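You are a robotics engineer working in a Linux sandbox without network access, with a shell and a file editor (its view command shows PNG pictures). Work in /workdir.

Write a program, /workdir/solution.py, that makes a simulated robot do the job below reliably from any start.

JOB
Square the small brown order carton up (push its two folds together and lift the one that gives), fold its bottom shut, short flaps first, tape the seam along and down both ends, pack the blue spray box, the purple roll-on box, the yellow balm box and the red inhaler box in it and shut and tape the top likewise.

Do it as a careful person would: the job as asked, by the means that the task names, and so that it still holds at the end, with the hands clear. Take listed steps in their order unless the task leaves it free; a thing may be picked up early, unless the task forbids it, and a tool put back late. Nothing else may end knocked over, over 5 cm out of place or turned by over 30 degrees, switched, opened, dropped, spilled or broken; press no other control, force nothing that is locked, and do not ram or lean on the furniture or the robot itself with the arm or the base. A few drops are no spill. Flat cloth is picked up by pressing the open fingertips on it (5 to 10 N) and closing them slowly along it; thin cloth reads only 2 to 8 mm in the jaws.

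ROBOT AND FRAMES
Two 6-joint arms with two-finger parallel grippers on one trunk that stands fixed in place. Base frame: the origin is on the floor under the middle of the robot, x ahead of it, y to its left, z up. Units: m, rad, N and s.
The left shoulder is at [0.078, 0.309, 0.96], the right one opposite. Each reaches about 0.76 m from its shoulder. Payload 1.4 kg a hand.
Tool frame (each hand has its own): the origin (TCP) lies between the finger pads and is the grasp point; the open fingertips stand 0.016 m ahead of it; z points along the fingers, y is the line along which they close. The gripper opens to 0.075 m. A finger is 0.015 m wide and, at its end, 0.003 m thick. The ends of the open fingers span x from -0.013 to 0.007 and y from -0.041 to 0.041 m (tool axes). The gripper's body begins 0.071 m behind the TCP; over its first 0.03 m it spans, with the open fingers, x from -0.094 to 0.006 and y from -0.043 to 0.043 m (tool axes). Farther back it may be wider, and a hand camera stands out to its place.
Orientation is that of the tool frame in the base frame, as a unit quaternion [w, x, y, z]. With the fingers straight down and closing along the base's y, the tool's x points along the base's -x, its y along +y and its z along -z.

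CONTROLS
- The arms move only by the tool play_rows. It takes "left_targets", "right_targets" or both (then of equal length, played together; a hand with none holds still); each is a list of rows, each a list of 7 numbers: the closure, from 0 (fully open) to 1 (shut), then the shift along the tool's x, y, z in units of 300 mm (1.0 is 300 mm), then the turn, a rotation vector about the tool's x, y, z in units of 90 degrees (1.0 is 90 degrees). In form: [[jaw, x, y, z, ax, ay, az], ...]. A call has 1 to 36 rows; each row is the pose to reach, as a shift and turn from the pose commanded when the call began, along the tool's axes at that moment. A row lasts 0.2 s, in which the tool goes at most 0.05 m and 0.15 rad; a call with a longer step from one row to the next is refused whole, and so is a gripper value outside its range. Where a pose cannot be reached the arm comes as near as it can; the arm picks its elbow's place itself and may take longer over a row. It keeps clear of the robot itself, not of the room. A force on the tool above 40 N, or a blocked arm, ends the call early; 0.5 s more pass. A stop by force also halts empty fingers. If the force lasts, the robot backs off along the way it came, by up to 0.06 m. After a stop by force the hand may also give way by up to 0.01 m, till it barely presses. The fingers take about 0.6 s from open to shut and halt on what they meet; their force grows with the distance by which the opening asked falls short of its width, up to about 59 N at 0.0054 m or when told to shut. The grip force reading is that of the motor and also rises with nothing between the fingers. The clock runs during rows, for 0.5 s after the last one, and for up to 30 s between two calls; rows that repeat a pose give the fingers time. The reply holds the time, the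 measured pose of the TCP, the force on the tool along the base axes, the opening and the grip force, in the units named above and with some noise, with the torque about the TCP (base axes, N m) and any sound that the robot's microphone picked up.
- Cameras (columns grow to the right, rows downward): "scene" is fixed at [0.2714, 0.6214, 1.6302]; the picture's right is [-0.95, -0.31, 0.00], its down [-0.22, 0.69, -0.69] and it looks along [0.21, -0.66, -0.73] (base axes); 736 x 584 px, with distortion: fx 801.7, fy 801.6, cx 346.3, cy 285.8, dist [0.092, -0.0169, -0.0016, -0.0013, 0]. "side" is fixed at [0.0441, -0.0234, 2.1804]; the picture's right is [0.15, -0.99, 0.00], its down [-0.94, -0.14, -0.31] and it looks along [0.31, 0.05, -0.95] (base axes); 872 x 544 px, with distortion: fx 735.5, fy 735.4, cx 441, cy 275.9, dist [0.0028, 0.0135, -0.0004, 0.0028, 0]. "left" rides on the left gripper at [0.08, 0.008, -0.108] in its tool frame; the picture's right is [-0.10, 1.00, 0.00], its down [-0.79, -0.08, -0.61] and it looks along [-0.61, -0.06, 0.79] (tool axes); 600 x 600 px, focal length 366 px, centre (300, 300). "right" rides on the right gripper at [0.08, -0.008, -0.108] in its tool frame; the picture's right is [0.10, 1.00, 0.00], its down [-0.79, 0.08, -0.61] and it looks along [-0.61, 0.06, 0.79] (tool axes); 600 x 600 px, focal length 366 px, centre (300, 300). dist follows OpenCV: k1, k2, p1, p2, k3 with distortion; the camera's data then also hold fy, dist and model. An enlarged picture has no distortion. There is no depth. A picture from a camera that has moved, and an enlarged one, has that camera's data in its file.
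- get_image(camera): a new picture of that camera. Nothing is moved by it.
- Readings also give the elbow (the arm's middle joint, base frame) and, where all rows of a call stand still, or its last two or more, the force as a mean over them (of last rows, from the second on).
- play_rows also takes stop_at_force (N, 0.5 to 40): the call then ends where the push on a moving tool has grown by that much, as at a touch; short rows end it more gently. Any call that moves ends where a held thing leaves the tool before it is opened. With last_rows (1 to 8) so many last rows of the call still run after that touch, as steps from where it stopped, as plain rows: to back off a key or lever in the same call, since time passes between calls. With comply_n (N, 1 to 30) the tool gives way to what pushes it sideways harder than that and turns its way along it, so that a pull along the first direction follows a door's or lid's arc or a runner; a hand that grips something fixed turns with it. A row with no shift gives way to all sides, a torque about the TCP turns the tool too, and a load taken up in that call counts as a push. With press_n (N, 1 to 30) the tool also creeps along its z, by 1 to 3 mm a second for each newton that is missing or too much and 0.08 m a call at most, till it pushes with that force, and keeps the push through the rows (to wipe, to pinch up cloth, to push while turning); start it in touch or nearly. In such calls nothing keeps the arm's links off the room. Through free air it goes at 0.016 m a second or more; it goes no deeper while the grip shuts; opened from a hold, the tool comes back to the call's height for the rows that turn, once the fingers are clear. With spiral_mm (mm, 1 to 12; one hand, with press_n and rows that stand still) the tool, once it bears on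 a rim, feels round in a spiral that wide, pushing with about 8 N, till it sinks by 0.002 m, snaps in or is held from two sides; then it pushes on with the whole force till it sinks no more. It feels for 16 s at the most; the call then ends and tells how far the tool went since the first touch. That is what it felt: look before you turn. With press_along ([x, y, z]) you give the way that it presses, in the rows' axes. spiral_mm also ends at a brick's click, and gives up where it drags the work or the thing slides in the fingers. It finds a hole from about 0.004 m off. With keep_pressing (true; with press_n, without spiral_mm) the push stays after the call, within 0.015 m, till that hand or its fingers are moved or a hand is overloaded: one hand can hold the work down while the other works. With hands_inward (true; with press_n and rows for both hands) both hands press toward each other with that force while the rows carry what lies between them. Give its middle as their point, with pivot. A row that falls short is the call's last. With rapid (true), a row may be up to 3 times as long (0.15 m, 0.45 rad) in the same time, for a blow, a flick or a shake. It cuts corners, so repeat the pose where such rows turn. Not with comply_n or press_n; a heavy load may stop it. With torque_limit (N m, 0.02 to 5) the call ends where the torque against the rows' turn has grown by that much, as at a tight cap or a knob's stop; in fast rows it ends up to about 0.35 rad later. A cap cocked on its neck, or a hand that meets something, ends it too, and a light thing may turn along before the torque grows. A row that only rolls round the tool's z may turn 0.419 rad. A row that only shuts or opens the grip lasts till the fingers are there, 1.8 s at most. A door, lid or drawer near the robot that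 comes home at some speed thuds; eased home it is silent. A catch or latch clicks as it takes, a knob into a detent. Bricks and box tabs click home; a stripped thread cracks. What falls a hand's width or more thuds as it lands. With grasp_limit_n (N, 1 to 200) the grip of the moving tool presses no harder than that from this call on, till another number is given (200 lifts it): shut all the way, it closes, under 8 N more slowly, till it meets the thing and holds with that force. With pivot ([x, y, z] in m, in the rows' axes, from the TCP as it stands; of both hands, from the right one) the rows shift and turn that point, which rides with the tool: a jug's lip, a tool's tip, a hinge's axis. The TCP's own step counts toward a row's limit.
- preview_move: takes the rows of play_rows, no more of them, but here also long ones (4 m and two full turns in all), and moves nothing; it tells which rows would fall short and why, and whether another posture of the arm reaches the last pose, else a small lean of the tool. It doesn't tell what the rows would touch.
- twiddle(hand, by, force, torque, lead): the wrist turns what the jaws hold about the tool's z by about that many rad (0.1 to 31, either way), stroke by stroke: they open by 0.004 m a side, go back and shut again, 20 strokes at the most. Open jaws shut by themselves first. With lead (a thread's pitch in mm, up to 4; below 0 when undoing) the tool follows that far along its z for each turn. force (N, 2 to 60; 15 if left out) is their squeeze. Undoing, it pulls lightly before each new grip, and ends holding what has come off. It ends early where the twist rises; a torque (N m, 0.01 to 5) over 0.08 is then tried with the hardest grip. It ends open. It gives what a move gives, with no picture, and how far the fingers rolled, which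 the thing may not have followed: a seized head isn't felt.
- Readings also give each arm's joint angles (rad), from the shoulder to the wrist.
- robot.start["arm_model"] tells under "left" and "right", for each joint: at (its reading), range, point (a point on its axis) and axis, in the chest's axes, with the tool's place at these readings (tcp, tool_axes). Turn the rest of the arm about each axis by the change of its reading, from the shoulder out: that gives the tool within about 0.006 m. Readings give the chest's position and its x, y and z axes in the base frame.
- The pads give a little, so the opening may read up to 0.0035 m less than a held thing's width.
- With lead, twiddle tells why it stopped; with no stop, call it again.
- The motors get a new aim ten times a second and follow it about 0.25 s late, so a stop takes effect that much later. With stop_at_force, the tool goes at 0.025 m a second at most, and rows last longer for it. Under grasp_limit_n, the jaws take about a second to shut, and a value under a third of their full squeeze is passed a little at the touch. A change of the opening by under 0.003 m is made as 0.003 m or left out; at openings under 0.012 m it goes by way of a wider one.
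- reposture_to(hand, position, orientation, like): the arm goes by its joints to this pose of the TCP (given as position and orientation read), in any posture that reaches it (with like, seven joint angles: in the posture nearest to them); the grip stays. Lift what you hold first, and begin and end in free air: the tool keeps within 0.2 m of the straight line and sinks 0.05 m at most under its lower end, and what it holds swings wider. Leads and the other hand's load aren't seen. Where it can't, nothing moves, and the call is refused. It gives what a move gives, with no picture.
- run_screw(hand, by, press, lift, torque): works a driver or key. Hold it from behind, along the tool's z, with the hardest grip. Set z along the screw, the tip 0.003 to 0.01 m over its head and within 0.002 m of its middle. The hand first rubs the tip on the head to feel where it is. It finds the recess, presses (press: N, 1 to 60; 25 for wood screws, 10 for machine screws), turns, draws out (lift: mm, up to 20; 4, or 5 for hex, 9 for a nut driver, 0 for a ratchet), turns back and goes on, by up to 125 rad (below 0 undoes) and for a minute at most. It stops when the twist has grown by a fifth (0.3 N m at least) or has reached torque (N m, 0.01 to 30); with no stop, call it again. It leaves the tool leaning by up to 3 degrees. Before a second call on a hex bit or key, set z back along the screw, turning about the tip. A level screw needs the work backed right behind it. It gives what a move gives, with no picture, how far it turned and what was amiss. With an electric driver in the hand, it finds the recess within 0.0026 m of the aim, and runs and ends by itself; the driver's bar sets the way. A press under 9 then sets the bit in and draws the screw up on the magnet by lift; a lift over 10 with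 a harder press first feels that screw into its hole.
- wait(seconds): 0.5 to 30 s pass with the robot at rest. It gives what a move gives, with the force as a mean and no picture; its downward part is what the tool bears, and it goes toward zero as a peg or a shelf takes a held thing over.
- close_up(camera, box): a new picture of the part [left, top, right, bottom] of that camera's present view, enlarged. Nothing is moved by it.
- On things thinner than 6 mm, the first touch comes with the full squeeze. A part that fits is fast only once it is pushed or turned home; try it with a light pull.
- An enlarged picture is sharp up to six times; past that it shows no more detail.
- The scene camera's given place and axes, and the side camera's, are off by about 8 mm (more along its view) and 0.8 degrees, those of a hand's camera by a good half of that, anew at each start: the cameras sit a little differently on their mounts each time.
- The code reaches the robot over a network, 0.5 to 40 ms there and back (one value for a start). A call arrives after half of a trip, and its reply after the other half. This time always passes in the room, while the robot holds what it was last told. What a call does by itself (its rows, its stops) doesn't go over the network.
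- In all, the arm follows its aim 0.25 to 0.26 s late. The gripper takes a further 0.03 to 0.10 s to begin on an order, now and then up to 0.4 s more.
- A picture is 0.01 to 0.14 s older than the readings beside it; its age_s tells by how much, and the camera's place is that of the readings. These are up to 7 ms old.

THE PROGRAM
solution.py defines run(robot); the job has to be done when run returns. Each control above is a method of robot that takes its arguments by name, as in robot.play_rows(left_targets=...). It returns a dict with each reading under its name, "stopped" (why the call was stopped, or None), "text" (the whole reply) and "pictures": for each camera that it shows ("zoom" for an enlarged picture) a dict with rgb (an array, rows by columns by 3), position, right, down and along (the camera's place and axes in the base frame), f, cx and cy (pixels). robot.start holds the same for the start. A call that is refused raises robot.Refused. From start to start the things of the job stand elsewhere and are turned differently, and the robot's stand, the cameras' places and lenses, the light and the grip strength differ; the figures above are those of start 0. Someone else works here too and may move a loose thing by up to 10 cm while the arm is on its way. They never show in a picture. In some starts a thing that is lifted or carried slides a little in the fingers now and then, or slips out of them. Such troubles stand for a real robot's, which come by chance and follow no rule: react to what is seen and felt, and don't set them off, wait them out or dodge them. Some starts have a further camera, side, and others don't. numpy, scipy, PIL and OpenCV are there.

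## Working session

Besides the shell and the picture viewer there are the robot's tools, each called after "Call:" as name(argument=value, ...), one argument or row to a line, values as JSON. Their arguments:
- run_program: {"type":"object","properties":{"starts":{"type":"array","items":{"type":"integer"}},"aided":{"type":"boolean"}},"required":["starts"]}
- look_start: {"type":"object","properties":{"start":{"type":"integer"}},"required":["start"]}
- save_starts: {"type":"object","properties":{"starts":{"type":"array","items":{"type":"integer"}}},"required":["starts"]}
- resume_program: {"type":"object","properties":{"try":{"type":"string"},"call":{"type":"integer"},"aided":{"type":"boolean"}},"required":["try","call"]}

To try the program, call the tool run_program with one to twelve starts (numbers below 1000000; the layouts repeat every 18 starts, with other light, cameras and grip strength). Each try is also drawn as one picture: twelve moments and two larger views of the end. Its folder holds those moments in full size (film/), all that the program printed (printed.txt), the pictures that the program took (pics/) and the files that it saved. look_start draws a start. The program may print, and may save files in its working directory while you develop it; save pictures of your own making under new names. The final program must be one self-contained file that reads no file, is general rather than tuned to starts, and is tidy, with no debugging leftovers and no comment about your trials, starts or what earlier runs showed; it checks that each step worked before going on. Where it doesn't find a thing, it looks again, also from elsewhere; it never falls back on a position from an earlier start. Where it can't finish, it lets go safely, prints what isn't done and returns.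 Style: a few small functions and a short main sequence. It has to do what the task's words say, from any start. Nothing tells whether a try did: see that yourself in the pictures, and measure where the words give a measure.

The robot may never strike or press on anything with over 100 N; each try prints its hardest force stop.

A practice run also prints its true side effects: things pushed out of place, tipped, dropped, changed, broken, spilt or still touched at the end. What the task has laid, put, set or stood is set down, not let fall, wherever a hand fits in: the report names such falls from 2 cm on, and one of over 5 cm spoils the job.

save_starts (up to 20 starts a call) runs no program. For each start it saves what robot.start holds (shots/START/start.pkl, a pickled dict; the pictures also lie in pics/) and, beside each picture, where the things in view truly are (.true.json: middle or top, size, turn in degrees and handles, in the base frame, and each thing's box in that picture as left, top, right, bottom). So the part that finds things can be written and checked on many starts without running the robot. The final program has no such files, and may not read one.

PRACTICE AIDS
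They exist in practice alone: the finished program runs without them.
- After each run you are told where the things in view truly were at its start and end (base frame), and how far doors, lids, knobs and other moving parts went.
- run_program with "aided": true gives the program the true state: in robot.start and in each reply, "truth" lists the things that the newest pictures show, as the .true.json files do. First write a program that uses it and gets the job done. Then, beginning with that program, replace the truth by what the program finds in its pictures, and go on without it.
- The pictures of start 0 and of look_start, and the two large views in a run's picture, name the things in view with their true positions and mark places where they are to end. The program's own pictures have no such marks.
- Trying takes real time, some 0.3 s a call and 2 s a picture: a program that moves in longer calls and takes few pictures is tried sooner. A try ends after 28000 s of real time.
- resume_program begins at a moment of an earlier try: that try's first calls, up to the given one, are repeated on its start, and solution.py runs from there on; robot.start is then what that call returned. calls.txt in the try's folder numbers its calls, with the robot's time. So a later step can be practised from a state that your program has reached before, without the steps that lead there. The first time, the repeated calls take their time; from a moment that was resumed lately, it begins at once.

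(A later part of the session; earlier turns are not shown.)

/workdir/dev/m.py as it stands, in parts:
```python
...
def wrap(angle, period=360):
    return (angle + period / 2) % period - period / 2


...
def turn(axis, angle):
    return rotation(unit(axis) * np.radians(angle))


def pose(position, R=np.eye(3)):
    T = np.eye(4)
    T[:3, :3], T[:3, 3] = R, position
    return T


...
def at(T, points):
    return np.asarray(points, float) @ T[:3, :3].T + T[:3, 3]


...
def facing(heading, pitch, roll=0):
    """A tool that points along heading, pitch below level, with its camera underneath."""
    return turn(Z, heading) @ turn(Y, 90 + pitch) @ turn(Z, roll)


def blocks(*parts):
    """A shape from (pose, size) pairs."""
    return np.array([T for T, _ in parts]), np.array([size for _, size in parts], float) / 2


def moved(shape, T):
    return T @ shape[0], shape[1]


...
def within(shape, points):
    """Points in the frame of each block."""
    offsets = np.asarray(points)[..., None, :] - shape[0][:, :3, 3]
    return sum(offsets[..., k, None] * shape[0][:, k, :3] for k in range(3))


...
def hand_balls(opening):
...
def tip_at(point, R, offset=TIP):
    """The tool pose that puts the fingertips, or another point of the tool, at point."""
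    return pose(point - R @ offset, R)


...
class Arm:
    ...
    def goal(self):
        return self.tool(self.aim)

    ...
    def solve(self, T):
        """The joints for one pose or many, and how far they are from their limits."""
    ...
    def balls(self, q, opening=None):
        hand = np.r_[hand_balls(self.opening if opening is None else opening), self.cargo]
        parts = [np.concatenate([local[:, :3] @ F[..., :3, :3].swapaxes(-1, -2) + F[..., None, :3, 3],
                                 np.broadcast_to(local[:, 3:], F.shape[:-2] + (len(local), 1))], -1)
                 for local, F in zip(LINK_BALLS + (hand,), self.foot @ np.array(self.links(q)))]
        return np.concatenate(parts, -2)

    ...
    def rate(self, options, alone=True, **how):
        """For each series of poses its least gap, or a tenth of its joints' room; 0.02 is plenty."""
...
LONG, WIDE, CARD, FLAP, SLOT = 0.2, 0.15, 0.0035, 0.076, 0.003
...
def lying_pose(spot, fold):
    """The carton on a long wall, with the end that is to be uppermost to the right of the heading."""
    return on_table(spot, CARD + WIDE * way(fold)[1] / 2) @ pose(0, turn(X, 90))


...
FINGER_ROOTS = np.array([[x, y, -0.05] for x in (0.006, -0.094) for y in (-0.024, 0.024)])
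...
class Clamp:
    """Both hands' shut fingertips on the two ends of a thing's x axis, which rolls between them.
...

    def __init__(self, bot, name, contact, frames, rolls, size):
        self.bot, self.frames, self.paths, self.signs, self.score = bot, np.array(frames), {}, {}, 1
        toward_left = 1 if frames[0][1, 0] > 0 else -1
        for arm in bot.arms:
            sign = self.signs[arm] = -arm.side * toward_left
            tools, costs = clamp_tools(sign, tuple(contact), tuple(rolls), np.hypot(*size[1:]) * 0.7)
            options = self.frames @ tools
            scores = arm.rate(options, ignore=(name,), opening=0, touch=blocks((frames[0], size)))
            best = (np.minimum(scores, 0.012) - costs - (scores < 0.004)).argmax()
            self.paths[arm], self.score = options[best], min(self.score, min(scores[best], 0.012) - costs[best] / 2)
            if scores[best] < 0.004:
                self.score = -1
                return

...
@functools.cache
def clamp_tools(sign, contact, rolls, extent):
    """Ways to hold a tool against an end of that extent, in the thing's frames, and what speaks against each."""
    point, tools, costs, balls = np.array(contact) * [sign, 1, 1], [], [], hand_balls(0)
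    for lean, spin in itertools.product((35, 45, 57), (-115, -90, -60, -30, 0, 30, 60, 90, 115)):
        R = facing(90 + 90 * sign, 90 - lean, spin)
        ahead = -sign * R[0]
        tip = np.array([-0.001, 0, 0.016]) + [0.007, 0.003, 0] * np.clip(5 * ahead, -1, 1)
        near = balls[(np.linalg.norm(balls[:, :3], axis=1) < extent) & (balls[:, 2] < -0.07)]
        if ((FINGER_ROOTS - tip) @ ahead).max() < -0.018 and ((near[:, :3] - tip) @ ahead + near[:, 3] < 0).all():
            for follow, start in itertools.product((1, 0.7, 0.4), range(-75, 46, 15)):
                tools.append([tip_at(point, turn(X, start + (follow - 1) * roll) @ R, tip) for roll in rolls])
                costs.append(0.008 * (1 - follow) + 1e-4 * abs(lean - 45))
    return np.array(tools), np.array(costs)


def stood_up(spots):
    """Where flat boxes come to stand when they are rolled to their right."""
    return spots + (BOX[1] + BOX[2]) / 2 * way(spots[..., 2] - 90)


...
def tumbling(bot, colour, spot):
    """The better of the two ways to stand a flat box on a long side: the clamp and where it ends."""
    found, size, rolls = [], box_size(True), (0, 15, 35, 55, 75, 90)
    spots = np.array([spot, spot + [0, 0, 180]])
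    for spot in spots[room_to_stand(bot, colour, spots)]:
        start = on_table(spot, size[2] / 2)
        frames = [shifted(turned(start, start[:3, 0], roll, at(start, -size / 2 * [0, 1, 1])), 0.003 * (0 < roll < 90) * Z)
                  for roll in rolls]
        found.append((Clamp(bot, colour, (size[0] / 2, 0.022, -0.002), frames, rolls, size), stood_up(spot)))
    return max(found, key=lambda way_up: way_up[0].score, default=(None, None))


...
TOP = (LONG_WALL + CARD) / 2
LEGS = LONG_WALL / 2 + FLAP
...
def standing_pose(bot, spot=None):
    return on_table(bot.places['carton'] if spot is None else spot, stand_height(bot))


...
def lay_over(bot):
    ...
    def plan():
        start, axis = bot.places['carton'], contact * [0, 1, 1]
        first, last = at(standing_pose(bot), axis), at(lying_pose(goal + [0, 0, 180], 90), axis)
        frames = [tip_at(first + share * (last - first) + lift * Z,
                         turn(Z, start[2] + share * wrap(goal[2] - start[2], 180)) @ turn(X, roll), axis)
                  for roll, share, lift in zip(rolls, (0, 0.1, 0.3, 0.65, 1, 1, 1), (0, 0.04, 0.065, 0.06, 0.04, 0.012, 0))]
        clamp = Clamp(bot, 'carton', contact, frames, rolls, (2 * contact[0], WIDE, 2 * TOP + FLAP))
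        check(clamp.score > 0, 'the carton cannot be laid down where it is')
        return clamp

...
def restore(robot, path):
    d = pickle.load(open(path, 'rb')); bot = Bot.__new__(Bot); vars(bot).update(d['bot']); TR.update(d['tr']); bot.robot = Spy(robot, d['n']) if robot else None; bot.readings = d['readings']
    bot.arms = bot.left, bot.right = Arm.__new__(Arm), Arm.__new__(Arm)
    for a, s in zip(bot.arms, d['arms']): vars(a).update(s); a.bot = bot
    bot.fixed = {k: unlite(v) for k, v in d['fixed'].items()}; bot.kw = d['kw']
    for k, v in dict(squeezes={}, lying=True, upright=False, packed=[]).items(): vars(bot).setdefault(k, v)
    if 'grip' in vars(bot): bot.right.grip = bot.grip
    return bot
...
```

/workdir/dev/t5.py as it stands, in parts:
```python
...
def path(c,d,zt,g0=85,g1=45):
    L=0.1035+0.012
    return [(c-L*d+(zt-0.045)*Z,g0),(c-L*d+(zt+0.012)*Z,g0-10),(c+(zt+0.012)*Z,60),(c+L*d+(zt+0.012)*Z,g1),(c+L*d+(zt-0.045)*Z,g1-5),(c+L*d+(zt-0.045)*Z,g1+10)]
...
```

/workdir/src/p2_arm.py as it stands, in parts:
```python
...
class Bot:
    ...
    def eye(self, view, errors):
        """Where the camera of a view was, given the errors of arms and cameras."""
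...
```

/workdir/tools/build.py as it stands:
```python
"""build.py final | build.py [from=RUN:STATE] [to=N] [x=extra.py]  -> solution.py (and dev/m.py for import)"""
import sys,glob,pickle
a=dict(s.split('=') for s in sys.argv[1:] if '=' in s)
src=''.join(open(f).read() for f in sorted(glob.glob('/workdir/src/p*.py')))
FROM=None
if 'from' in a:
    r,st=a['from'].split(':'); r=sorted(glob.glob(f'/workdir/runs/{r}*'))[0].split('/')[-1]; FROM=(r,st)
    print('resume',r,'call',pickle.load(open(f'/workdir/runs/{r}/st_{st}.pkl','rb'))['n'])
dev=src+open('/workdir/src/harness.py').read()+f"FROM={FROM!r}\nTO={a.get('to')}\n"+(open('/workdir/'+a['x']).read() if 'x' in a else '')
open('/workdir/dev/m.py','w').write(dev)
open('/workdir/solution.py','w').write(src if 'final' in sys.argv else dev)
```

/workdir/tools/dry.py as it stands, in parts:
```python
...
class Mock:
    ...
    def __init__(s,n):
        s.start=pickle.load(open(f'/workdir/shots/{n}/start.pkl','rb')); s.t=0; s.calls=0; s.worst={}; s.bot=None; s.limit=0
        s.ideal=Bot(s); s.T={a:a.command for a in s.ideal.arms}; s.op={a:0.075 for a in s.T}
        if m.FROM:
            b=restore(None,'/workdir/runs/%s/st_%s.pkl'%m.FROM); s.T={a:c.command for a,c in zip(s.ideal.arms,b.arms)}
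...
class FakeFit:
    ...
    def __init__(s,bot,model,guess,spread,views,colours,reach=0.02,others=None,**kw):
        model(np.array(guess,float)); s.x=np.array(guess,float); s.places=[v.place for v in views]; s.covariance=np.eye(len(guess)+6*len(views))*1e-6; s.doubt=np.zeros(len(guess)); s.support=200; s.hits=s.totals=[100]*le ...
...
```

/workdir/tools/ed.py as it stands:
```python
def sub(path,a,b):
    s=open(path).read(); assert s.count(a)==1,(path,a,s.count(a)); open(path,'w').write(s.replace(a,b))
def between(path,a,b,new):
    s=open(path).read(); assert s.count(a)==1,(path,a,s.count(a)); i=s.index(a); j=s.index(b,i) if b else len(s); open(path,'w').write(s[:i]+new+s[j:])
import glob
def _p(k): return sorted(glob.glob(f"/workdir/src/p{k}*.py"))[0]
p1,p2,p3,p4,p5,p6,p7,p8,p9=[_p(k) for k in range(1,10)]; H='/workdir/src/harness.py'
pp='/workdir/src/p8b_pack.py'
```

```bash
cd /workdir && cat src/harness.py && cat tools/dry.py && cat x/b.py
```

```text
# ======================= development harness =======================
import pickle, time, traceback, sys, os
np.set_printoptions(precision=3, suppress=True, linewidth=200)
TR, NOW, SEEN = {}, {}, []
class Spy:
    def __init__(s, robot, n=0): s.r, s.n, s.start, s.Refused = robot, n, robot.start, robot.Refused; s.note(robot.start)
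    def note(s, r):
        if r.get('truth'):
            NOW.clear(); NOW.update({t['name'].replace('small brown order ', '').replace('carton ', ''): t for t in r['truth']}); TR.update(NOW)
    def __getattr__(s, name):
        def f(**kw):
            r = getattr(s.r, name)(**kw); s.n += 1; s.note(r)
            extra = [l[:150] for l in r['text'].split('\n') if name in ('play_rows', 'wait') and not l.startswith(('t:', 'left_', 'right_', 'chest', 'stops so far', 'left joints allow', 'right joints allow', 'truth', 'heard: rip'))]
            if extra: print('   NOTE', s.n, extra)
            return r
        return f
def lite(v):
    v = pickle.loads(pickle.dumps(vars(v))); v['masks'] = {}; v['rgb'] = v['rgb'].clip(0, 255).round().astype(np.uint8); return v
def unlite(d):
    v = View.__new__(View); vars(v).update(d); v.rgb = v.rgb.astype(np.float32); return v
def dump(bot, name, quiet=False, **kw):
    d = {k: v for k, v in vars(bot).items() if k not in ('robot', 'readings', 'arms', 'left', 'right', 'fixed')}
    pickle.dump(dict(bot=d, arms=[{k: v for k, v in vars(a).items() if k != 'bot'} for a in bot.arms], fixed={k: lite(v) for k, v in bot.fixed.items()}, n=bot.robot.n, tr=TR, kw=kw,
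                     readings={k: v for k, v in bot.readings.items() if k not in ('pictures', 'truth')}), open(f'st_{name}.pkl', 'wb'))
    if not quiet: print('== state', name, 'call', bot.robot.n, 't=%.0f' % bot.readings['t'])
def restore(robot, path):
    d = pickle.load(open(path, 'rb')); bot = Bot.__new__(Bot); vars(bot).update(d['bot']); TR.update(d['tr']); bot.robot = Spy(robot, d['n']) if robot else None; bot.readings = d['readings']
    bot.arms = bot.left, bot.right = Arm.__new__(Arm), Arm.__new__(Arm)
    for a, s in zip(bot.arms, d['arms']): vars(a).update(s); a.bot = bot
    bot.fixed = {k: unlite(v) for k, v in d['fixed'].items()}; bot.kw = d['kw']
    for k, v in dict(squeezes={}, lying=True, upright=False, packed=[]).items(): vars(bot).setdefault(k, v)
    if 'grip' in vars(bot): bot.right.grip = bot.grip
    return bot
def overlay(view, shape, place=None, col=(255, 0, 0), im=None):
    im = view.rgb[..., ::-1].clip(0, 255).astype(np.uint8).copy() if im is None else im
    for p in outline(shape, view, view.place if place is None else place, None, 0.004)[2]: cv2.circle(im, (int(round(p[0])), int(round(p[1]))), 1, col, -1)
    return im
def flaps():
    c = NOW.get('carton', {})
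    return 'T %s yaw %s tilt %s ' % (c.get('centre'), c.get('yaw'), c.get('tilt')) + ' '.join('%s%.0f' % (''.join(w[0] for w in k.split()), v['now']) for k, v in sorted(NOW.items()) if 'now' in v and abs(v['now']) > 2.5 and k != 'back wall')
def show(bot, tag='', arms=None):
    print(bot.robot.n, tag, ' | '.join('%s e%s%s F%s op%.1f' % (a.name[0], (d[:3] * 1000).round(0), np.degrees(d[3:]).round(0), a.reading('contact_force').round(0), a.reading('opening') * 1000) for a in arms or bot.arms for d in [difference(a.goal, a.place)]).replace('. ', ' ').replace('.]', ']').replace('  ', ' '))
def snap(bot, tag, target, radius=0.18, save=True):
    views = bot.look_fixed(np.asarray(target), radius); show(bot, tag); print('     ', flaps())
    if save:
        for v in views: cv2.imwrite(f'my_{bot.robot.n:04d}_{tag}_{v.camera}.jpg', v.rgb[..., ::-1].clip(0, 255).astype(np.uint8))
_view = Bot.view
def _logged(self, *a):
    v = _view(self, *a); SEEN.append(v); v.n = self.robot.n; v.truth = dict(NOW); del SEEN[:-40]; return v
Bot.view = _logged
def keep_views(name, count):
    pickle.dump([lite(v) for v in SEEN[-count:]], open(f'views_{name}.pkl', 'wb'))
AFTER = {}
def run(robot):
    first = 0
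    if FROM: bot = restore(robot, '/workdir/runs/%s/st_%s.pkl' % FROM); first = int(FROM[1]) if FROM[1].isdigit() else len(STEPS)
    else: bot = Bot(Spy(robot))
    try:
        for k, (name, step) in list(enumerate(STEPS))[first:TO]:
            t = time.time(); (attempt(bot, step) if 'attempt' in globals() else step(bot)); print('done', k, name, 'real %.0fs' % (time.time() - t))
            if step.__name__ in AFTER: AFTER[step.__name__](bot)
            dump(bot, str(k + 1))
        if 'extra' in globals(): extra(bot)
    except Exception:
        print('FAILED at call', bot.robot.n, [f'{f.name}:{f.lineno}' for f in traceback.extract_tb(sys.exc_info()[2])][1:], repr(sys.exc_info()[1])[:300]); keep_views('fail', 10); dump(bot, 'fail')
def _cal(bot):
    k = TR.get('carton')
    if k: print('  carton err', (bot.places['carton'] - np.r_[(np.array(k['centre']) + 0.075 * way(k['yaw']))[:2], k['yaw']]) * [1000, 1000, 1])
    print('  fixed', list(bot.fixed), 'offs', *[np.degrees(a.offsets).round(1) for a in bot.arms])
def truth_errors(bot):
    for name, t in TR.items():
        key = 'gun' if name == 'red tape gun' else name.split()[0]
        if key in bot.places and ('box' in name or key in ('gun', 'leaflet')):
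            e = bot.places[key] - np.r_[t['centre'][:2], t['yaw']]; print('  %s[%.0f %.0f %.0f]' % (key, e[0] * 1000, e[1] * 1000, wrap(e[2], 90)), '' if key not in bot.flat or bot.flat[key] == (t['centre'][2] < 0.77) else 'WRONG-FLAT', end='')
    print()
def _sur(bot):
    keep_views('survey', 8); print('  table', spot_of(bot.table), bot.table_size); truth_errors(bot)
def _cal0(bot): keep_views('cal',20); _cal(bot)
AFTER.update(calibrate=_cal0, survey=_sur)

def logged(name):
    f = globals()[name]
    def g(bot, *a, **k):
        t = time.time(); r = f(bot, *a, **k); c = next((x for x in a if isinstance(x, str)), None)
        print(' ', bot.robot.n, name, *[x.name for x in a if isinstance(x, Arm)], c, c and bot.places[c], c and 'flat' * bot.flat[c], '%.0fs' % (time.time() - t)); dump(bot, 'c%d' % bot.robot.n, quiet=True); return r
    globals()[name] = g
for _n in ('carry_box', 'slide_box', 'tumble'): logged(_n)
AFTER.update(shift_carton_aside=_cal, store_boxes=truth_errors)

def after(name, f):
    g = globals()[name]
    def h(*a, **k):
        r = g(*a, **k); f(*a, **k); return r
    h.__name__ = name; globals()[name] = h
def _ly(bot, *a):
    k = NOW.get('carton') or TR.get('carton'); w = NOW.get('left wall') or NOW.get('right wall') or {}
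    if k: print('  %d lying: fold %.1f (true %s) err' % (bot.robot.n, bot.fold, w.get('now')), ((spot_of(front_wall(bot)) - np.r_[k['centre'][:2], k['yaw']]) * [1000, 1000, 1]).round(0), 'at', bot.places['carton'])
after('track_lying_carton', _ly)

def true_carton():
    w = [NOW.get(k) for k in ('carton', 'back wall')]
    if all(w): return np.r_[np.mean([k['centre'] for k in w], 0)[:2], w[0]['yaw']]
def _st(bot, *a, **k):
    t = true_carton()
    print('  %d carton' % bot.robot.n, bot.places['carton'], 'fold %.0f' % bot.fold, bot.flaps.round(0), t is not None and 'err %s' % (np.r_[(bot.places['carton'] - t)[:2] * 1000, wrap(bot.places['carton'][2] - t[2], 180)].round(0)), flaps().split('tilt')[1], 'q %.2f' % LASTFIT[0].quality, LASTFIT[0].hits)
after('track_carton', _st)
LASTFIT = [None]
after('accept_carton', lambda bot, fit: LASTFIT.__setitem__(0, fit))

def watch(*names):
    """a picture and a line after each move made by these functions"""
    mv = Bot.move
    def move(bot, *a, **k):
        mv(bot, *a, **k); st = [f for f in traceback.extract_stack() if f.name in names]
        if st:
            tag = '%s_%d' % (st[-1].name[:12], st[-1].lineno); whole = bot.fixed['scene']; c = whole.project(np.r_[bot.places['carton'][:2], 0.88]); h = np.array([190, 150]); c = np.clip(c, h, np.array(whole.rgb.shape[1::-1]) - h)
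            p = bot.robot.close_up(camera='scene', box=np.r_[c - h, c + h].astype(int).tolist())['pictures']['zoom']; cv2.imwrite(f'my_{bot.robot.n:04d}_{tag}.jpg', p['rgb'][..., ::-1])
            t = true_carton(); e = '' if t is None else (np.r_[((t - bot.places['carton']) * [1, 1, 0] @ turn(Z, bot.places['carton'][2]))[:2] * 1000, wrap(t[2] - bot.places['carton'][2], 180)].round(0))
            R = turn(Z, bot.places['carton'][2])
            print(('%d %s ' % (bot.robot.n, tag) + ' '.join('%s%s' % (x.name[0], ((at(x.place, x.push[1]) - at(x.goal, x.push[1])) @ R * 1000).round(0)) for x in bot.arms if x in a[0] or x.busy) + ' c%s' % (e,) + flaps().split('tilt')[1] + (true_roller(bot) + felt(bot).split('res')[0] + ' h%d' % sum(h.count('rip') for h in bot.heard) if len(bot.right.cargo) == len(GUN_BALLS) else '')).replace('. ', ' ').replace('.]', ']').replace('  ', ' ').replace('[ ', '[').replace('-0 ', '0 '))
    Bot.move = move

def true_roller(bot):
    t = NOW.get('red tape gun'); K = standing_pose(bot)
    if not t: return ''
    c, h = at(inverse(K), t['centre']), at(inverse(K), t['handles'][0]); e = h - c
    g = np.arctan2(e[2], e[0]) + np.radians(10.9); side = e[1] / np.linalg.norm(e)
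    p = c + 0.1415 * np.array([-np.cos(g), -side, -np.sin(g)]) + 0.0505 * np.array([np.sin(g), 0, -np.cos(g)])
    own = at(inverse(K) @ bot.right.place @ inverse(bot.right.grip), ROLLER)
    return ' roller true%s own%s g%.0f' % (((p - CREST * Z) * 1000).round(0), ((own - CREST * Z) * 1000).round(0), np.degrees(g))
def _gauge(bot):
    d = difference(WORK_GRIP, bot.right.grip); print('  %d gauge' % bot.robot.n, (d[:3] * 1000).round(0), np.degrees(d[3:]).round(1), true_roller(bot))
after('gauge_gun', _gauge)
def _gun(bot, *a):
    t = NOW.get('red tape gun')
    if t: print('  %d gun at' % bot.robot.n, bot.places['gun'], 'err', ((bot.places['gun'] - np.r_[t['centre'][:2], t['yaw']]) * [1000, 1000, 1]).round(0))
after('track_gun', _gun)
def mark(name): after(name, lambda bot, *a, **k: dump(bot, 'c%d' % bot.robot.n))
def felt(bot):
    """force on the roller (carton frame) from the joints' deflection, and what it leaves unexplained"""
    a = bot.right; q = a.joints; K = standing_pose(bot); T = a.place; R = T[:3, :3]; J = a.jacobian(q)
    own = Arm.__new__(Arm); vars(own).update(vars(a)); own.foot = np.eye(4)
    told = own.solve(a.command)[0]; tau = (told - np.delete(a.reading('joint angles'), 2) + DROOP - a.lead) * STIFFNESS
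    f, p = a.weight; tau = tau - J.T @ np.r_[f, np.cross(R @ p, f)]
    r = R @ at(inverse(bot.right.grip), ROLLER); A = np.column_stack([J.T @ np.r_[e, np.cross(r, e)] for e in K[:3, :3].T]); w = 1 / (FRICTION * STIFFNESS)
    F = np.linalg.lstsq(A * w[:, None], tau * w, rcond=None)[0]
    G = inverse(K) @ T @ inverse(bot.right.grip)
    return ' F%s res%s tilt%.0f trim%s' % (F.round(1), ((tau - A @ F) * w).round(0), np.degrees(np.arctan2(-G[2, 0], -G[0, 0])), (a.trim * 100).round(0))
"""dry.py START [V=1]: perfect kinematics, no physics; fits return their guess"""
import sys,pickle,os,io,contextlib,json,glob; sys.path.insert(0,'/workdir/dev')
import m; from m import *
class Mock:
    class Refused(Exception): pass
    def __init__(s,n):
        s.start=pickle.load(open(f'/workdir/shots/{n}/start.pkl','rb')); s.t=0; s.calls=0; s.worst={}; s.bot=None; s.limit=0
        s.ideal=Bot(s); s.T={a:a.command for a in s.ideal.arms}; s.op={a:0.075 for a in s.T}
        if m.FROM:
            b=restore(None,'/workdir/runs/%s/st_%s.pkl'%m.FROM); s.T={a:c.command for a,c in zip(s.ideal.arms,b.arms)}
    def read(s):
        r=dict(t=s.t,stopped=None,text='t: 0'); s.calls+=1
        for a,c in zip(s.ideal.arms,s.bot.arms):
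            q=c.aim-c.offsets+BACKLASH*c.lead/FRICTION; x,y,z,w=Rotation.from_matrix(s.T[a][:3,:3]).as_quat(); h=a.name
            r.update({h+'_position':s.T[a][:3,3],h+'_orientation':[w,x,y,z],h+'_joint angles':np.insert(q,2,0),h+'_contact_force':[0,0,0],h+'_opening':s.op[a] or (0.034 if s.limit==30 else 0.021 if s.limit==200 else 0.004),h+'_gripper_force':0})
        return r
    def play_rows(s,**kw):
        n=0; s.limit=kw.get('grasp_limit_n',s.limit)
        for a in s.ideal.arms:
            T0=s.T[a]
            for r in kw.get(a.name+'_targets',[]):
                T=T0@pose(np.array(r[1:4])*0.3,rotation(np.array(r[4:7])*np.pi/2)); assert steps_between(s.T[a],T,0.05,8.59)<=1; assert 0<=r[0]<=1; s.T[a]=T; s.op[a]=0.075*(1-r[0]); n=len(kw[a.name+'_targets'])
        L,R=s.bot.arms; B=[c.balls(c.aim) for c in (L,R)]
        for key,v in (('arms',gap_to_balls(*B)),('trunkL',gap_to_shape(B[0],TRUNK)),('trunkR',gap_to_shape(B[1],TRUNK)),('roomL',L.solve(L.goal)[1]),('roomR',R.solve(R.goal)[1])):
            if v<s.worst.get(key,(9,))[0]: s.worst[key]=(round(float(v),3),[f.name+':%d'%f.lineno for f in traceback.extract_stack() if f.filename.endswith('m.py') and f.name not in('send','move','f','travel','move_by','press','run','settle','set_jaws','attempt')][-1:])
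        s.t+=0.2*n+0.5; return s.read()
    def get_image(s,camera): return {'pictures':{camera:s.start['pictures'][camera]},'text':'','stopped':None}
    def close_up(s,camera,box): return {'pictures':{'zoom':s.start['pictures'].get(camera,s.start['pictures']['scene'])},'text':'','stopped':None}
    def wait(s,seconds): s.t+=seconds; return s.read()
class FakeFit:
    def teach(s): pass
    def __init__(s,bot,model,guess,spread,views,colours,reach=0.02,others=None,**kw):
        model(np.array(guess,float)); s.x=np.array(guess,float); s.places=[v.place for v in views]; s.covariance=np.eye(len(guess)+6*len(views))*1e-6; s.doubt=np.zeros(len(guess)); s.support=200; s.hits=s.totals=[100]*len(views); s.shift=np.zeros(48); s.quality=0.9; s.pixel=[0.001]*len(views); s.views=views; s.model=model
def from_truth(n):
    import lay; t=lay.truth(n)
    def survey(bot):
        bot.table=on_table([0.325+lay.OFF[n][0],-0.165+lay.OFF[n][1],0]) if n in lay.OFF else on_table([0.183,-0.135,-45]); bot.table_size=size=np.array([0.52,0.985])
        bot.places['leaflet']=table_spot(bot,0.413,0.285,0); bot.places['gun']=table_spot(bot,0.224,-0.356,10)
        bot.obstacles={'table':blocks((bot.table@pose([0.26,0,-0.1]),(0.53,2.5,0.2))),'leaflet':joined([leaflet_shape(bot.places['leaflet']),block_on_table(bot.places['leaflet'],LEAFLET[:2]+(0.02,))]),'wall':blocks((bot.table@pose(0.62*X),(0.2,2.5,2))),'gun':gun_bulk(on_table(bot.places['gun'],GUN_LEVEL))}
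        k=t['carton']; put_flat_carton(bot,np.r_[(np.array(k['centre'])+0.075*way(k['yaw']))[:2],k['yaw']])
        for name,b in t.items():
            if name.endswith('box') and name.split()[0] in BOXES: put_box(bot,name.split()[0],np.r_[b['centre'][:2],b['yaw']],b['centre'][2]<0.77)
        rest(*bot.arms)
    m.find_gun=lambda *a: None
    m.STEPS[:2]=[('-',lambda b:None),('-',survey)]; m.AFTER.clear()
if __name__=='__main__':
    if not m.FROM: from_truth(int(sys.argv[1]))
    if os.environ.get('AT'):
        m.FROM=('../../tmp/mock/'+sys.argv[1],os.environ['AT'])
    m.find_gun=lambda *a: None
    mock=Mock(int(sys.argv[1])); d='/tmp/mock/'+sys.argv[1]; os.makedirs(d,exist_ok=True); os.chdir(d); m.Fit=FakeFit
    send=Bot.send
    def s2(self,*a,**k): mock.bot=self; return send(self,*a,**k)
    Bot.send=s2
    if os.environ.get('LAX'): m.check=lambda c,w: c or print('CHECK',w)
    out=io.StringIO()
    with contextlib.redirect_stdout(out): m.run(mock)
    o=out.getvalue(); print(o if os.environ.get('V') else o[o.index('FAILED'):] if 'FAILED' in o else '\n'.join(l for l in o.split('\n') if l.startswith('CHECK')))
    print('t=%.0f calls=%d'%(mock.t,mock.calls),mock.worst)
mark('take_gun'); mark('hold_far_flap')
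def _roll(bot,K,x,z,t,f,*a,**k):
    bot.robot.get_image(camera='scene'); c=true_carton()
    e='' if c is None else np.r_[((c - bot.places['carton']) * [1, 1, 0] @ turn(Z, bot.places['carton'][2]))[:2] * 1000, wrap(c[2] - bot.places['carton'][2], 180)].round(0)
    print(('%d x%.0f z%.0f t%d'%(bot.robot.n,x*1000,(z-CREST)*1000,t)+true_roller(bot).replace(' roller','')+felt(bot).split('res')[0]+'c%s h%d'%(e,sum(h.count('rip') for h in bot.heard))).replace('. ',' ').replace('.]',']').replace('  ',' ').replace('[ ','['))
after('roll',_roll)
def extra(bot):
    left=bot.left; K=standing_pose(bot)
    left.travel(K@pose([0.21,0,0.06],facing(180,30))); cv2.imwrite('my_l.jpg',bot.look(left).rgb[...,::-1].astype(np.uint8))
    rest(left); cv2.imwrite('my_r.jpg',look_at(bot.right,at(K,-0.1*X),distances=(0.25,0.4),slopes=(20,45)).rgb[...,::-1].astype(np.uint8)); rest(bot.right);  snap(bot,'end',at(K,0*Z))
```

```bash
cd /workdir && cat > /tmp/t1.py <<'E'
import sys; sys.path.insert(0,'/workdir/dev')
from m import *
bot=restore(None,'/tmp/mock/9/st_9.pkl')
print(bot.places['carton'],bot.flaps, bot.upright)
contact=np.array([LONG / 2 + CARD, 0.05, -0.011]); rolls=(0, 20, 45, 75, 90, 90, 90)
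size=(2 * contact[0], WIDE, 2 * TOP + FLAP)
def tools(sign, rolls):
    point, T, info = contact * [sign, 1, 1], [], []; balls=hand_balls(0)
    for lean, spin in itertools.product((15,25,35, 45, 57,70), (-135,-115, -90, -60, -30, 0, 30, 60, 90, 115,135,180)):
        R = facing(90 + 90 * sign, 90 - lean, spin)
        ahead = -sign * R[0]
        tip = np.array([-0.001, 0, 0.016]) + [0.007, 0.003, 0] * np.clip(5 * ahead, -1, 1)
        near = balls[(balls[:, 2] < -0.07)]
        if ((FINGER_ROOTS - tip) @ ahead).max() < -0.012 and ((near[:, :3] - tip) @ ahead + near[:, 3] < 0).all():
            for follow, start in itertools.product((1, 0.7, 0.4,0), range(-135, 91, 15)):
                T.append([tip_at(point, turn(X, start + (follow - 1) * roll) @ R, tip) for roll in rolls]); info.append((lean,spin,follow,start))
    return np.array(T),info
for h0,h1 in ((128,80),(110,85),(95,90)):
  start=np.r_[bot.places['carton'][:2],h0]; goal=np.array([0.4,-0.19,h1]); axis=contact*[0,1,1]
  first, last = at(standing_pose(bot,start), axis), at(lying_pose(goal+[0,0,0], 90), axis)
  frames = np.array([tip_at(first + share * (last - first) + lift * Z, turn(Z, start[2] + share * wrap(goal[2] - start[2], 180)) @ turn(X, roll), axis) for roll, share, lift in zip(rolls, (0, 0.1, 0.3, 0.65, 1, 1, 1), (0, 0.04, 0.065, 0.06, 0.04, 0.012, 0))])
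  print(frames[-1].round(3), lying_pose(goal,90).round(3))
  for arm,sign in ((bot.left,1),(bot.right,-1)):
    T,info=tools(sign,rolls); o=frames@T
    q,room=arm.solve(o); print(h0,arm.name,len(T),'reach per frame',(room>0).sum(0),'all',(room>0).all(1).sum())
    s=arm.rate(o,ignore=('carton',),opening=0,touch=blocks((frames[0],size)))
    s2=arm.rate(o,ignore=('carton',),opening=0)
    print('  ',[(info[k],round(s[k],3)) for k in np.argsort(-s)[:8]]); print('   no touch',[(info[k],round(s2[k],3)) for k in np.argsort(-s2)[:6]])
E
python3 /tmp/t1.py
```

```text
[  0.382  -0.162 129.043] [90. 95. 90. 95.] False
[[ 0.174 -0.     0.985  0.4  ]
 [ 0.985  0.    -0.174 -0.19 ]
 [ 0.     1.     0.     0.818]
 [ 0.     0.     0.     1.   ]] [[ 0.174 -0.     0.985  0.4  ]
 [ 0.985  0.    -0.174 -0.19 ]
 [ 0.     1.     0.     0.818]
 [ 0.     0.     0.     1.   ]]
128 left 2176 reach per frame [ 912 1004 1058  933  677  678  676] all 354
   [((70, -30, 0.7, 0), np.float64(-0.0)), ((57, -60, 0, -90), np.float64(-0.0)), ((70, -135, 0.4, -30), np.float64(-0.001)), ((70, -115, 1, -45), np.float64(-0.001)), ((57, 180, 0, -75), np.float64(-0.001)), ((45, 180, 0.4, -90), np.float64(-0.002)), ((57, -60, 1, -60), np.float64(-0.002)), ((57, -60, 0, 30), np.float64(-0.002))]
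   no touch [((35, -90, 0, -15), np.float64(0.02)), ((35, -90, 0, 0), np.float64(0.02)), ((35, -90, 0, -30), np.float64(0.02)), ((57, -115, 0.4, -30), np.float64(0.02)), ((57, -115, 0, -30), np.float64(0.02)), ((57, -60, 0, 15), np.float64(0.02))]
128 right 2176 reach per frame [228 231 270 438 628 672 688] all 85
   [((45, -135, 0, -45), np.float64(0.02)), ((35, 135, 0.4, -75), np.float64(0.019)), ((35, 135, 0.7, -75), np.float64(0.019)), ((35, 135, 0.4, -45), np.float64(0.018)), ((35, 135, 0, -45), np.float64(0.018)), ((35, 135, 0, -30), np.float64(0.018)), ((35, 135, 0.4, -60), np.float64(0.018)), ((35, 135, 0, -60), np.float64(0.018))]
   no touch [((35, 135, 0.4, -60), np.float64(0.02)), ((35, 135, 0.7, -60), np.float64(0.02)), ((35, 135, 0.7, -75), np.float64(0.02)), ((35, 135, 0.4, -45), np.float64(0.02)), ((35, 135, 0.4, -75), np.float64(0.02)), ((35, 115, 0.7, -60), np.float64(0.02))]
[[ 0.087 -0.     0.996  0.4  ]
 [ 0.996  0.    -0.087 -0.19 ]
 [ 0.     1.     0.     0.818]
 [ 0.     0.     0.     1.   ]] [[ 0.087 -0.     0.996  0.4  ]
 [ 0.996  0.    -0.087 -0.19 ]
 [ 0.     1.     0.     0.818]
 [ 0.     0.     0.     1.   ]]
110 left 2176 reach per frame [ 868  974 1008  895  737  731  728] all 390
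   [((70, 115, 1, 0), np.float64(-0.0)), ((70, 115, 0, 45), np.float64(-0.0)), ((70, 90, 1, 0), np.float64(-0.0)), ((45, -115, 0.7, -30), np.float64(-0.0)), ((45, -135, 0, 0), np.float64(-0.001)), ((45, -135, 0.4, 0), np.float64(-0.001)), ((70, 60, 1, 0), np.float64(-0.001)), ((70, 30, 1, 0), np.float64(-0.001))]
   no touch [((70, -60, 0, 45), np.float64(0.02)), ((45, -135, 0, -45), np.float64(0.02)), ((57, -115, 0.4, -15), np.float64(0.02)), ((70, -30, 0, -45), np.float64(0.02)), ((70, -30, 0, -30), np.float64(0.02)), ((70, -30, 1, -45), np.float64(0.02))]
110 right 2176 reach per frame [480 453 438 478 600 636 648] all 185
   [((45, 135, 0, -60), np.float64(0.02)), ((45, 135, 0, -45), np.float64(0.02)), ((45, 135, 0, -15), np.float64(0.02)), ((45, 135, 0, -30), np.float64(0.02)), ((45, 135, 0.4, -45), np.float64(0.02)), ((45, 135, 0.4, -60), np.float64(0.02)), ((45, 180, 0.4, -60), np.float64(0.02)), ((45, 180, 0.7, -60), np.float64(0.02))]
   no touch [((35, -135, 0.4, -60), np.float64(0.02)), ((35, -135, 0, -15), np.float64(0.02)), ((35, -135, 0, -45), np.float64(0.02)), ((35, -135, 0, -30), np.float64(0.02)), ((45, 90, 0.4, -60), np.float64(0.02)), ((45, 135, 0, -45), np.float64(0.02))]
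[[ 0.    -0.     1.     0.4  ]
 [ 1.     0.    -0.    -0.19 ]
 [ 0.     1.     0.     0.818]
 [ 0.     0.     0.     1.   ]] [[ 0.    -0.     1.     0.4  ]
 [ 1.     0.    -0.    -0.19 ]
 [ 0.     1.     0.     0.818]
 [ 0.     0.     0.     1.   ]]
95 left 2176 reach per frame [836 890 930 869 809 802 791] all 469
   [((57, 180, 0, -60), np.float64(0.004)), ((70, -135, 0, -60), np.float64(0.004)), ((70, -135, 0, -45), np.float64(0.004)), ((70, -135, 0, -30), np.float64(0.004)), ((70, -135, 0.4, -60), np.float64(0.003)), ((70, 135, 0, 60), np.float64(0.003)), ((70, -135, 0, -15), np.float64(0.003)), ((70, -115, 0, -60), np.float64(0.003))]
   no touch [((45, -115, 0.4, -15), np.float64(0.02)), ((45, -115, 0.4, 0), np.float64(0.02)), ((70, 90, 0, 30), np.float64(0.02)), ((45, -115, 0, -30), np.float64(0.02)), ((45, -115, 0, -15), np.float64(0.02)), ((45, -115, 0, 0), np.float64(0.02))]
95 right 2176 reach per frame [792 673 573 537 528 585 599] all 257
   [((57, -115, 0, -60), np.float64(0.02)), ((57, -115, 0, -45), np.float64(0.02)), ((57, -115, 0, -30), np.float64(0.02)), ((57, -115, 0, -15), np.float64(0.02)), ((45, 180, 0.4, -60), np.float64(0.02)), ((45, -115, 0, -60), np.float64(0.02)), ((45, -115, 0, -45), np.float64(0.02)), ((57, -90, 0, -60), np.float64(0.02))]
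   no touch [((35, -135, 0.7, -60), np.float64(0.02)), ((35, -135, 0.4, -60), np.float64(0.02)), ((35, -135, 0.4, -45), np.float64(0.02)), ((35, -135, 0, 0), np.float64(0.02)), ((35, -135, 0, -15), np.float64(0.02)), ((57, -115, 0, -45), np.float64(0.02))]
```

```bash
cd /workdir && python3 - <<'E'
import sys; sys.path.insert(0,'tools'); from ed import *
sub(p1,"""    offsets = np.asarray(points)[..., None, :] - shape[0][:, :3, 3]
    return sum(offsets[..., k, None] * shape[0][:, k, :3] for k in range(3))""","""    offsets = np.asarray(points)[..., None, :] - shape[0][..., :3, 3]
    return sum(offsets[..., k, None] * shape[0][..., k, :3] for k in range(3))""")
sub(p5,"def __init__(self, bot, name, contact, frames, rolls, size):","def __init__(self, bot, name, shape, contact, frames, rolls):")
sub(p5,"clamp_tools(sign, tuple(contact), tuple(rolls), np.hypot(*size[1:]) * 0.7)","clamp_tools(sign, tuple(contact), tuple(rolls))")
sub(p5,"touch=blocks((frames[0], size)))","touch=moved(shape, self.frames[:, None, None]))")
between(p5,"def clamp_tools(","def stood_up",'''def clamp_tools(sign, contact, rolls):
    """Ways to hold a tool against an end, in the thing's frames, and what speaks against each."""
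    point, tools, costs = np.array(contact) * [sign, 1, 1], [], []
    for lean, spin in itertools.product((35, 45, 57), (-135, -115, -90, -60, -30, 0, 30, 60, 90, 115, 135)):
        R = facing(90 + 90 * sign, 90 - lean, spin)
        ahead = -sign * R[0]
        tip = np.array([-0.001, 0, 0.016]) + [0.007, 0.003, 0] * np.clip(5 * ahead, -1, 1)
        if ((FINGER_ROOTS - tip) @ ahead).max() < -0.018:
            for follow, start in itertools.product((1, 0.7, 0.4), range(-75, 46, 15)):
                tools.append([tip_at(point, turn(X, start + (follow - 1) * roll) @ R, tip) for roll in rolls])
                costs.append(0.008 * (1 - follow) + 1e-4 * abs(lean - 45))
    return np.array(tools), np.array(costs)


''')
sub(p5,"Clamp(bot, colour, (size[0] / 2, 0.022, -0.002), frames, rolls, size)","Clamp(bot, colour, blocks((np.eye(4), size)), (size[0] / 2, 0.022, -0.002), frames, rolls)")
sub(pp,"clamp = Clamp(bot, 'carton', contact, frames, rolls, (2 * contact[0], WIDE, 2 * TOP + FLAP))","clamp = Clamp(bot, 'carton', bulk, contact, frames, rolls)")
sub(pp,"(0, 20, 45, 75, 90, 90, 90)\n","(0, 20, 45, 75, 90, 90, 90)\n    bulk = blocks((pose((TOP - LEGS) / 2 * Z), (LONG + 2 * CARD, WIDE + 2 * CARD, TOP + LEGS)))\n")
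E
sed -n '/def between/,/^$/p' tools/ed.py; grep -n "def stood_up" src/p5*.py; python3 tools/build.py && AT=9 V=1 python3 tools/dry.py 9 2>&1 | tail -30
```

```text
def between(path,a,b,new):
    s=open(path).read(); assert s.count(a)==1,(path,a,s.count(a)); i=s.index(a); j=s.index(b,i) if b else len(s); open(path,'w').write(s[:i]+new+s[j:])
import glob
def _p(k): return sorted(glob.glob(f"/workdir/src/p{k}*.py"))[0]
p1,p2,p3,p4,p5,p6,p7,p8,p9=[_p(k) for k in range(1,10)]; H='/workdir/src/harness.py'
pp='/workdir/src/p8b_pack.py'
195:def stood_up(spots):
FAILED at call 609 ['lay_over:2218', 'hover:1307', 'travel:387', 'check:26'] Trouble('the right arm cannot reach a pose')
== state fail call 609 t=6

t=6 calls=1 {'arms': (0.245, ['hover:1307']), 'trunkL': (0.057, ['hover:1307']), 'trunkR': (0.026, ['hover:1307']), 'roomL': (0.122, ['hover:1307']), 'roomR': (0.094, ['hover:1307'])}
```

```bash
cd /workdir && cat > /tmp/t1.py <<'E'
import sys; sys.path.insert(0,'/workdir/dev')
from m import *
bot=restore(None,'/tmp/mock/9/st_9.pkl')
contact=np.array([LONG / 2 + CARD, 0.05, -0.011]); rolls=(0, 20, 45, 75, 90, 90, 90)
bulk = blocks((pose((TOP - LEGS) / 2 * Z), (LONG + 2 * CARD, WIDE + 2 * CARD, TOP + LEGS)))
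def tools(sign, rolls):
    point, T, info = contact * [sign, 1, 1], [], []; balls=hand_balls(0)
    for lean, spin in itertools.product((25,35, 45, 57,70), (-135,-115, -90, -60, -30, 0, 30, 60, 90, 115,135,180)):
        R = facing(90 + 90 * sign, 90 - lean, spin)
        ahead = -sign * R[0]
        tip = np.array([-0.001, 0, 0.016]) + [0.007, 0.003, 0] * np.clip(5 * ahead, -1, 1)
        if ((FINGER_ROOTS - tip) @ ahead).max() < -0.018:
            for follow, start in itertools.product((1, 0.7, 0.4), range(-120, 61, 15)):
                T.append([tip_at(point, turn(X, start + (follow - 1) * roll) @ R, tip) for roll in rolls]); info.append((lean,spin,follow,start))
    return np.array(T),info
for xy,h0,h1 in (((0.382,-0.162),129,80),((0.415,-0.17),128,80),((0.43,-0.2),137,80)):
  start=np.r_[xy,h0]; goal=np.array([0.39,-0.19,h1]); axis=contact*[0,1,1]
  first, last = at(standing_pose(bot,start), axis), at(lying_pose(goal+[0,0,0], 90), axis)
  frames = np.array([tip_at(first + share * (last - first) + lift * Z, turn(Z, start[2] + share * wrap(goal[2] - start[2], 180)) @ turn(X, roll), axis) for roll, share, lift in zip(rolls, (0, 0.1, 0.3, 0.65, 1, 1, 1), (0, 0.04, 0.065, 0.06, 0.04, 0.012, 0))])
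  for arm,sign in ((bot.left,1),(bot.right,-1)):
    T,info=tools(sign,rolls); o=frames@T
    pre=o[:,:1].copy(); pre[...,:3,3]+=sign*0.03*frames[0][:3,0]
    o=np.concatenate([pre,o],1); fr=np.concatenate([frames[:1],frames])
    s=arm.rate(o,ignore=('carton',),opening=0,touch=moved(bulk,fr[:,None,None]))
    print(xy,h0,arm.name,(s>0.008).sum(),[(info[k],float(round(s[k],3))) for k in sorted(np.flatnonzero(s>0.008),key=lambda k:(-info[k][2],abs(info[k][0]-45)))[:9]])
E
python3 /tmp/t1.py
```

```text
(0.382, -0.162) 129 left 7 [((45, -115, 0.4, -30), 0.013), ((45, -90, 0.4, -30), 0.011), ((35, -90, 0.4, -30), 0.011), ((57, -115, 0.4, -15), 0.009), ((57, -90, 0.4, -15), 0.017), ((57, 60, 0.4, 0), 0.012), ((70, -90, 0.4, 0), 0.01)]
(0.382, -0.162) 129 right 38 [((35, 115, 1, -75), 0.012), ((35, 135, 1, -75), 0.011), ((35, 180, 1, -75), 0.011), ((25, 180, 1, -75), 0.018), ((35, -135, 0.7, -75), 0.011), ((35, 90, 0.7, -60), 0.012), ((35, 115, 0.7, -75), 0.012), ((35, 115, 0.7, -60), 0.015), ((35, 135, 0.7, -75), 0.011)]
(0.415, -0.17) 128 left 30 [((70, 0, 1, -30), 0.011), ((57, -115, 0.7, -30), 0.017), ((70, 0, 0.7, -30), 0.014), ((70, 0, 0.7, -15), 0.017), ((70, 0, 0.7, 0), 0.009), ((70, 30, 0.7, -15), 0.016), ((70, 30, 0.7, 0), 0.009), ((70, 60, 0.7, 0), 0.009), ((45, -115, 0.4, -30), 0.02)]
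(0.415, -0.17) 128 right 31 [((35, 115, 1, -75), 0.01), ((35, 135, 1, -75), 0.008), ((25, 180, 1, -75), 0.018), ((35, -135, 0.7, -75), 0.011), ((35, 90, 0.7, -60), 0.012), ((35, 115, 0.7, -75), 0.01), ((35, 115, 0.7, -60), 0.015), ((35, 135, 0.7, -75), 0.008), ((35, 135, 0.7, -60), 0.018)]
(0.43, -0.2) 137 left 19 [((70, 0, 1, -30), 0.011), ((57, -115, 0.7, -30), 0.012), ((70, 0, 0.7, -30), 0.012), ((70, 30, 0.7, -15), 0.013), ((70, 30, 0.7, 0), 0.009), ((70, 60, 0.7, 0), 0.009), ((45, -90, 0.4, -30), 0.011), ((35, -90, 0.4, -30), 0.011), ((57, -115, 0.4, -30), 0.018)]
(0.43, -0.2) 137 right 3 [((25, 180, 0.7, -60), 0.018), ((25, 180, 0.4, -60), 0.018), ((25, 180, 0.4, -45), 0.016)]
```

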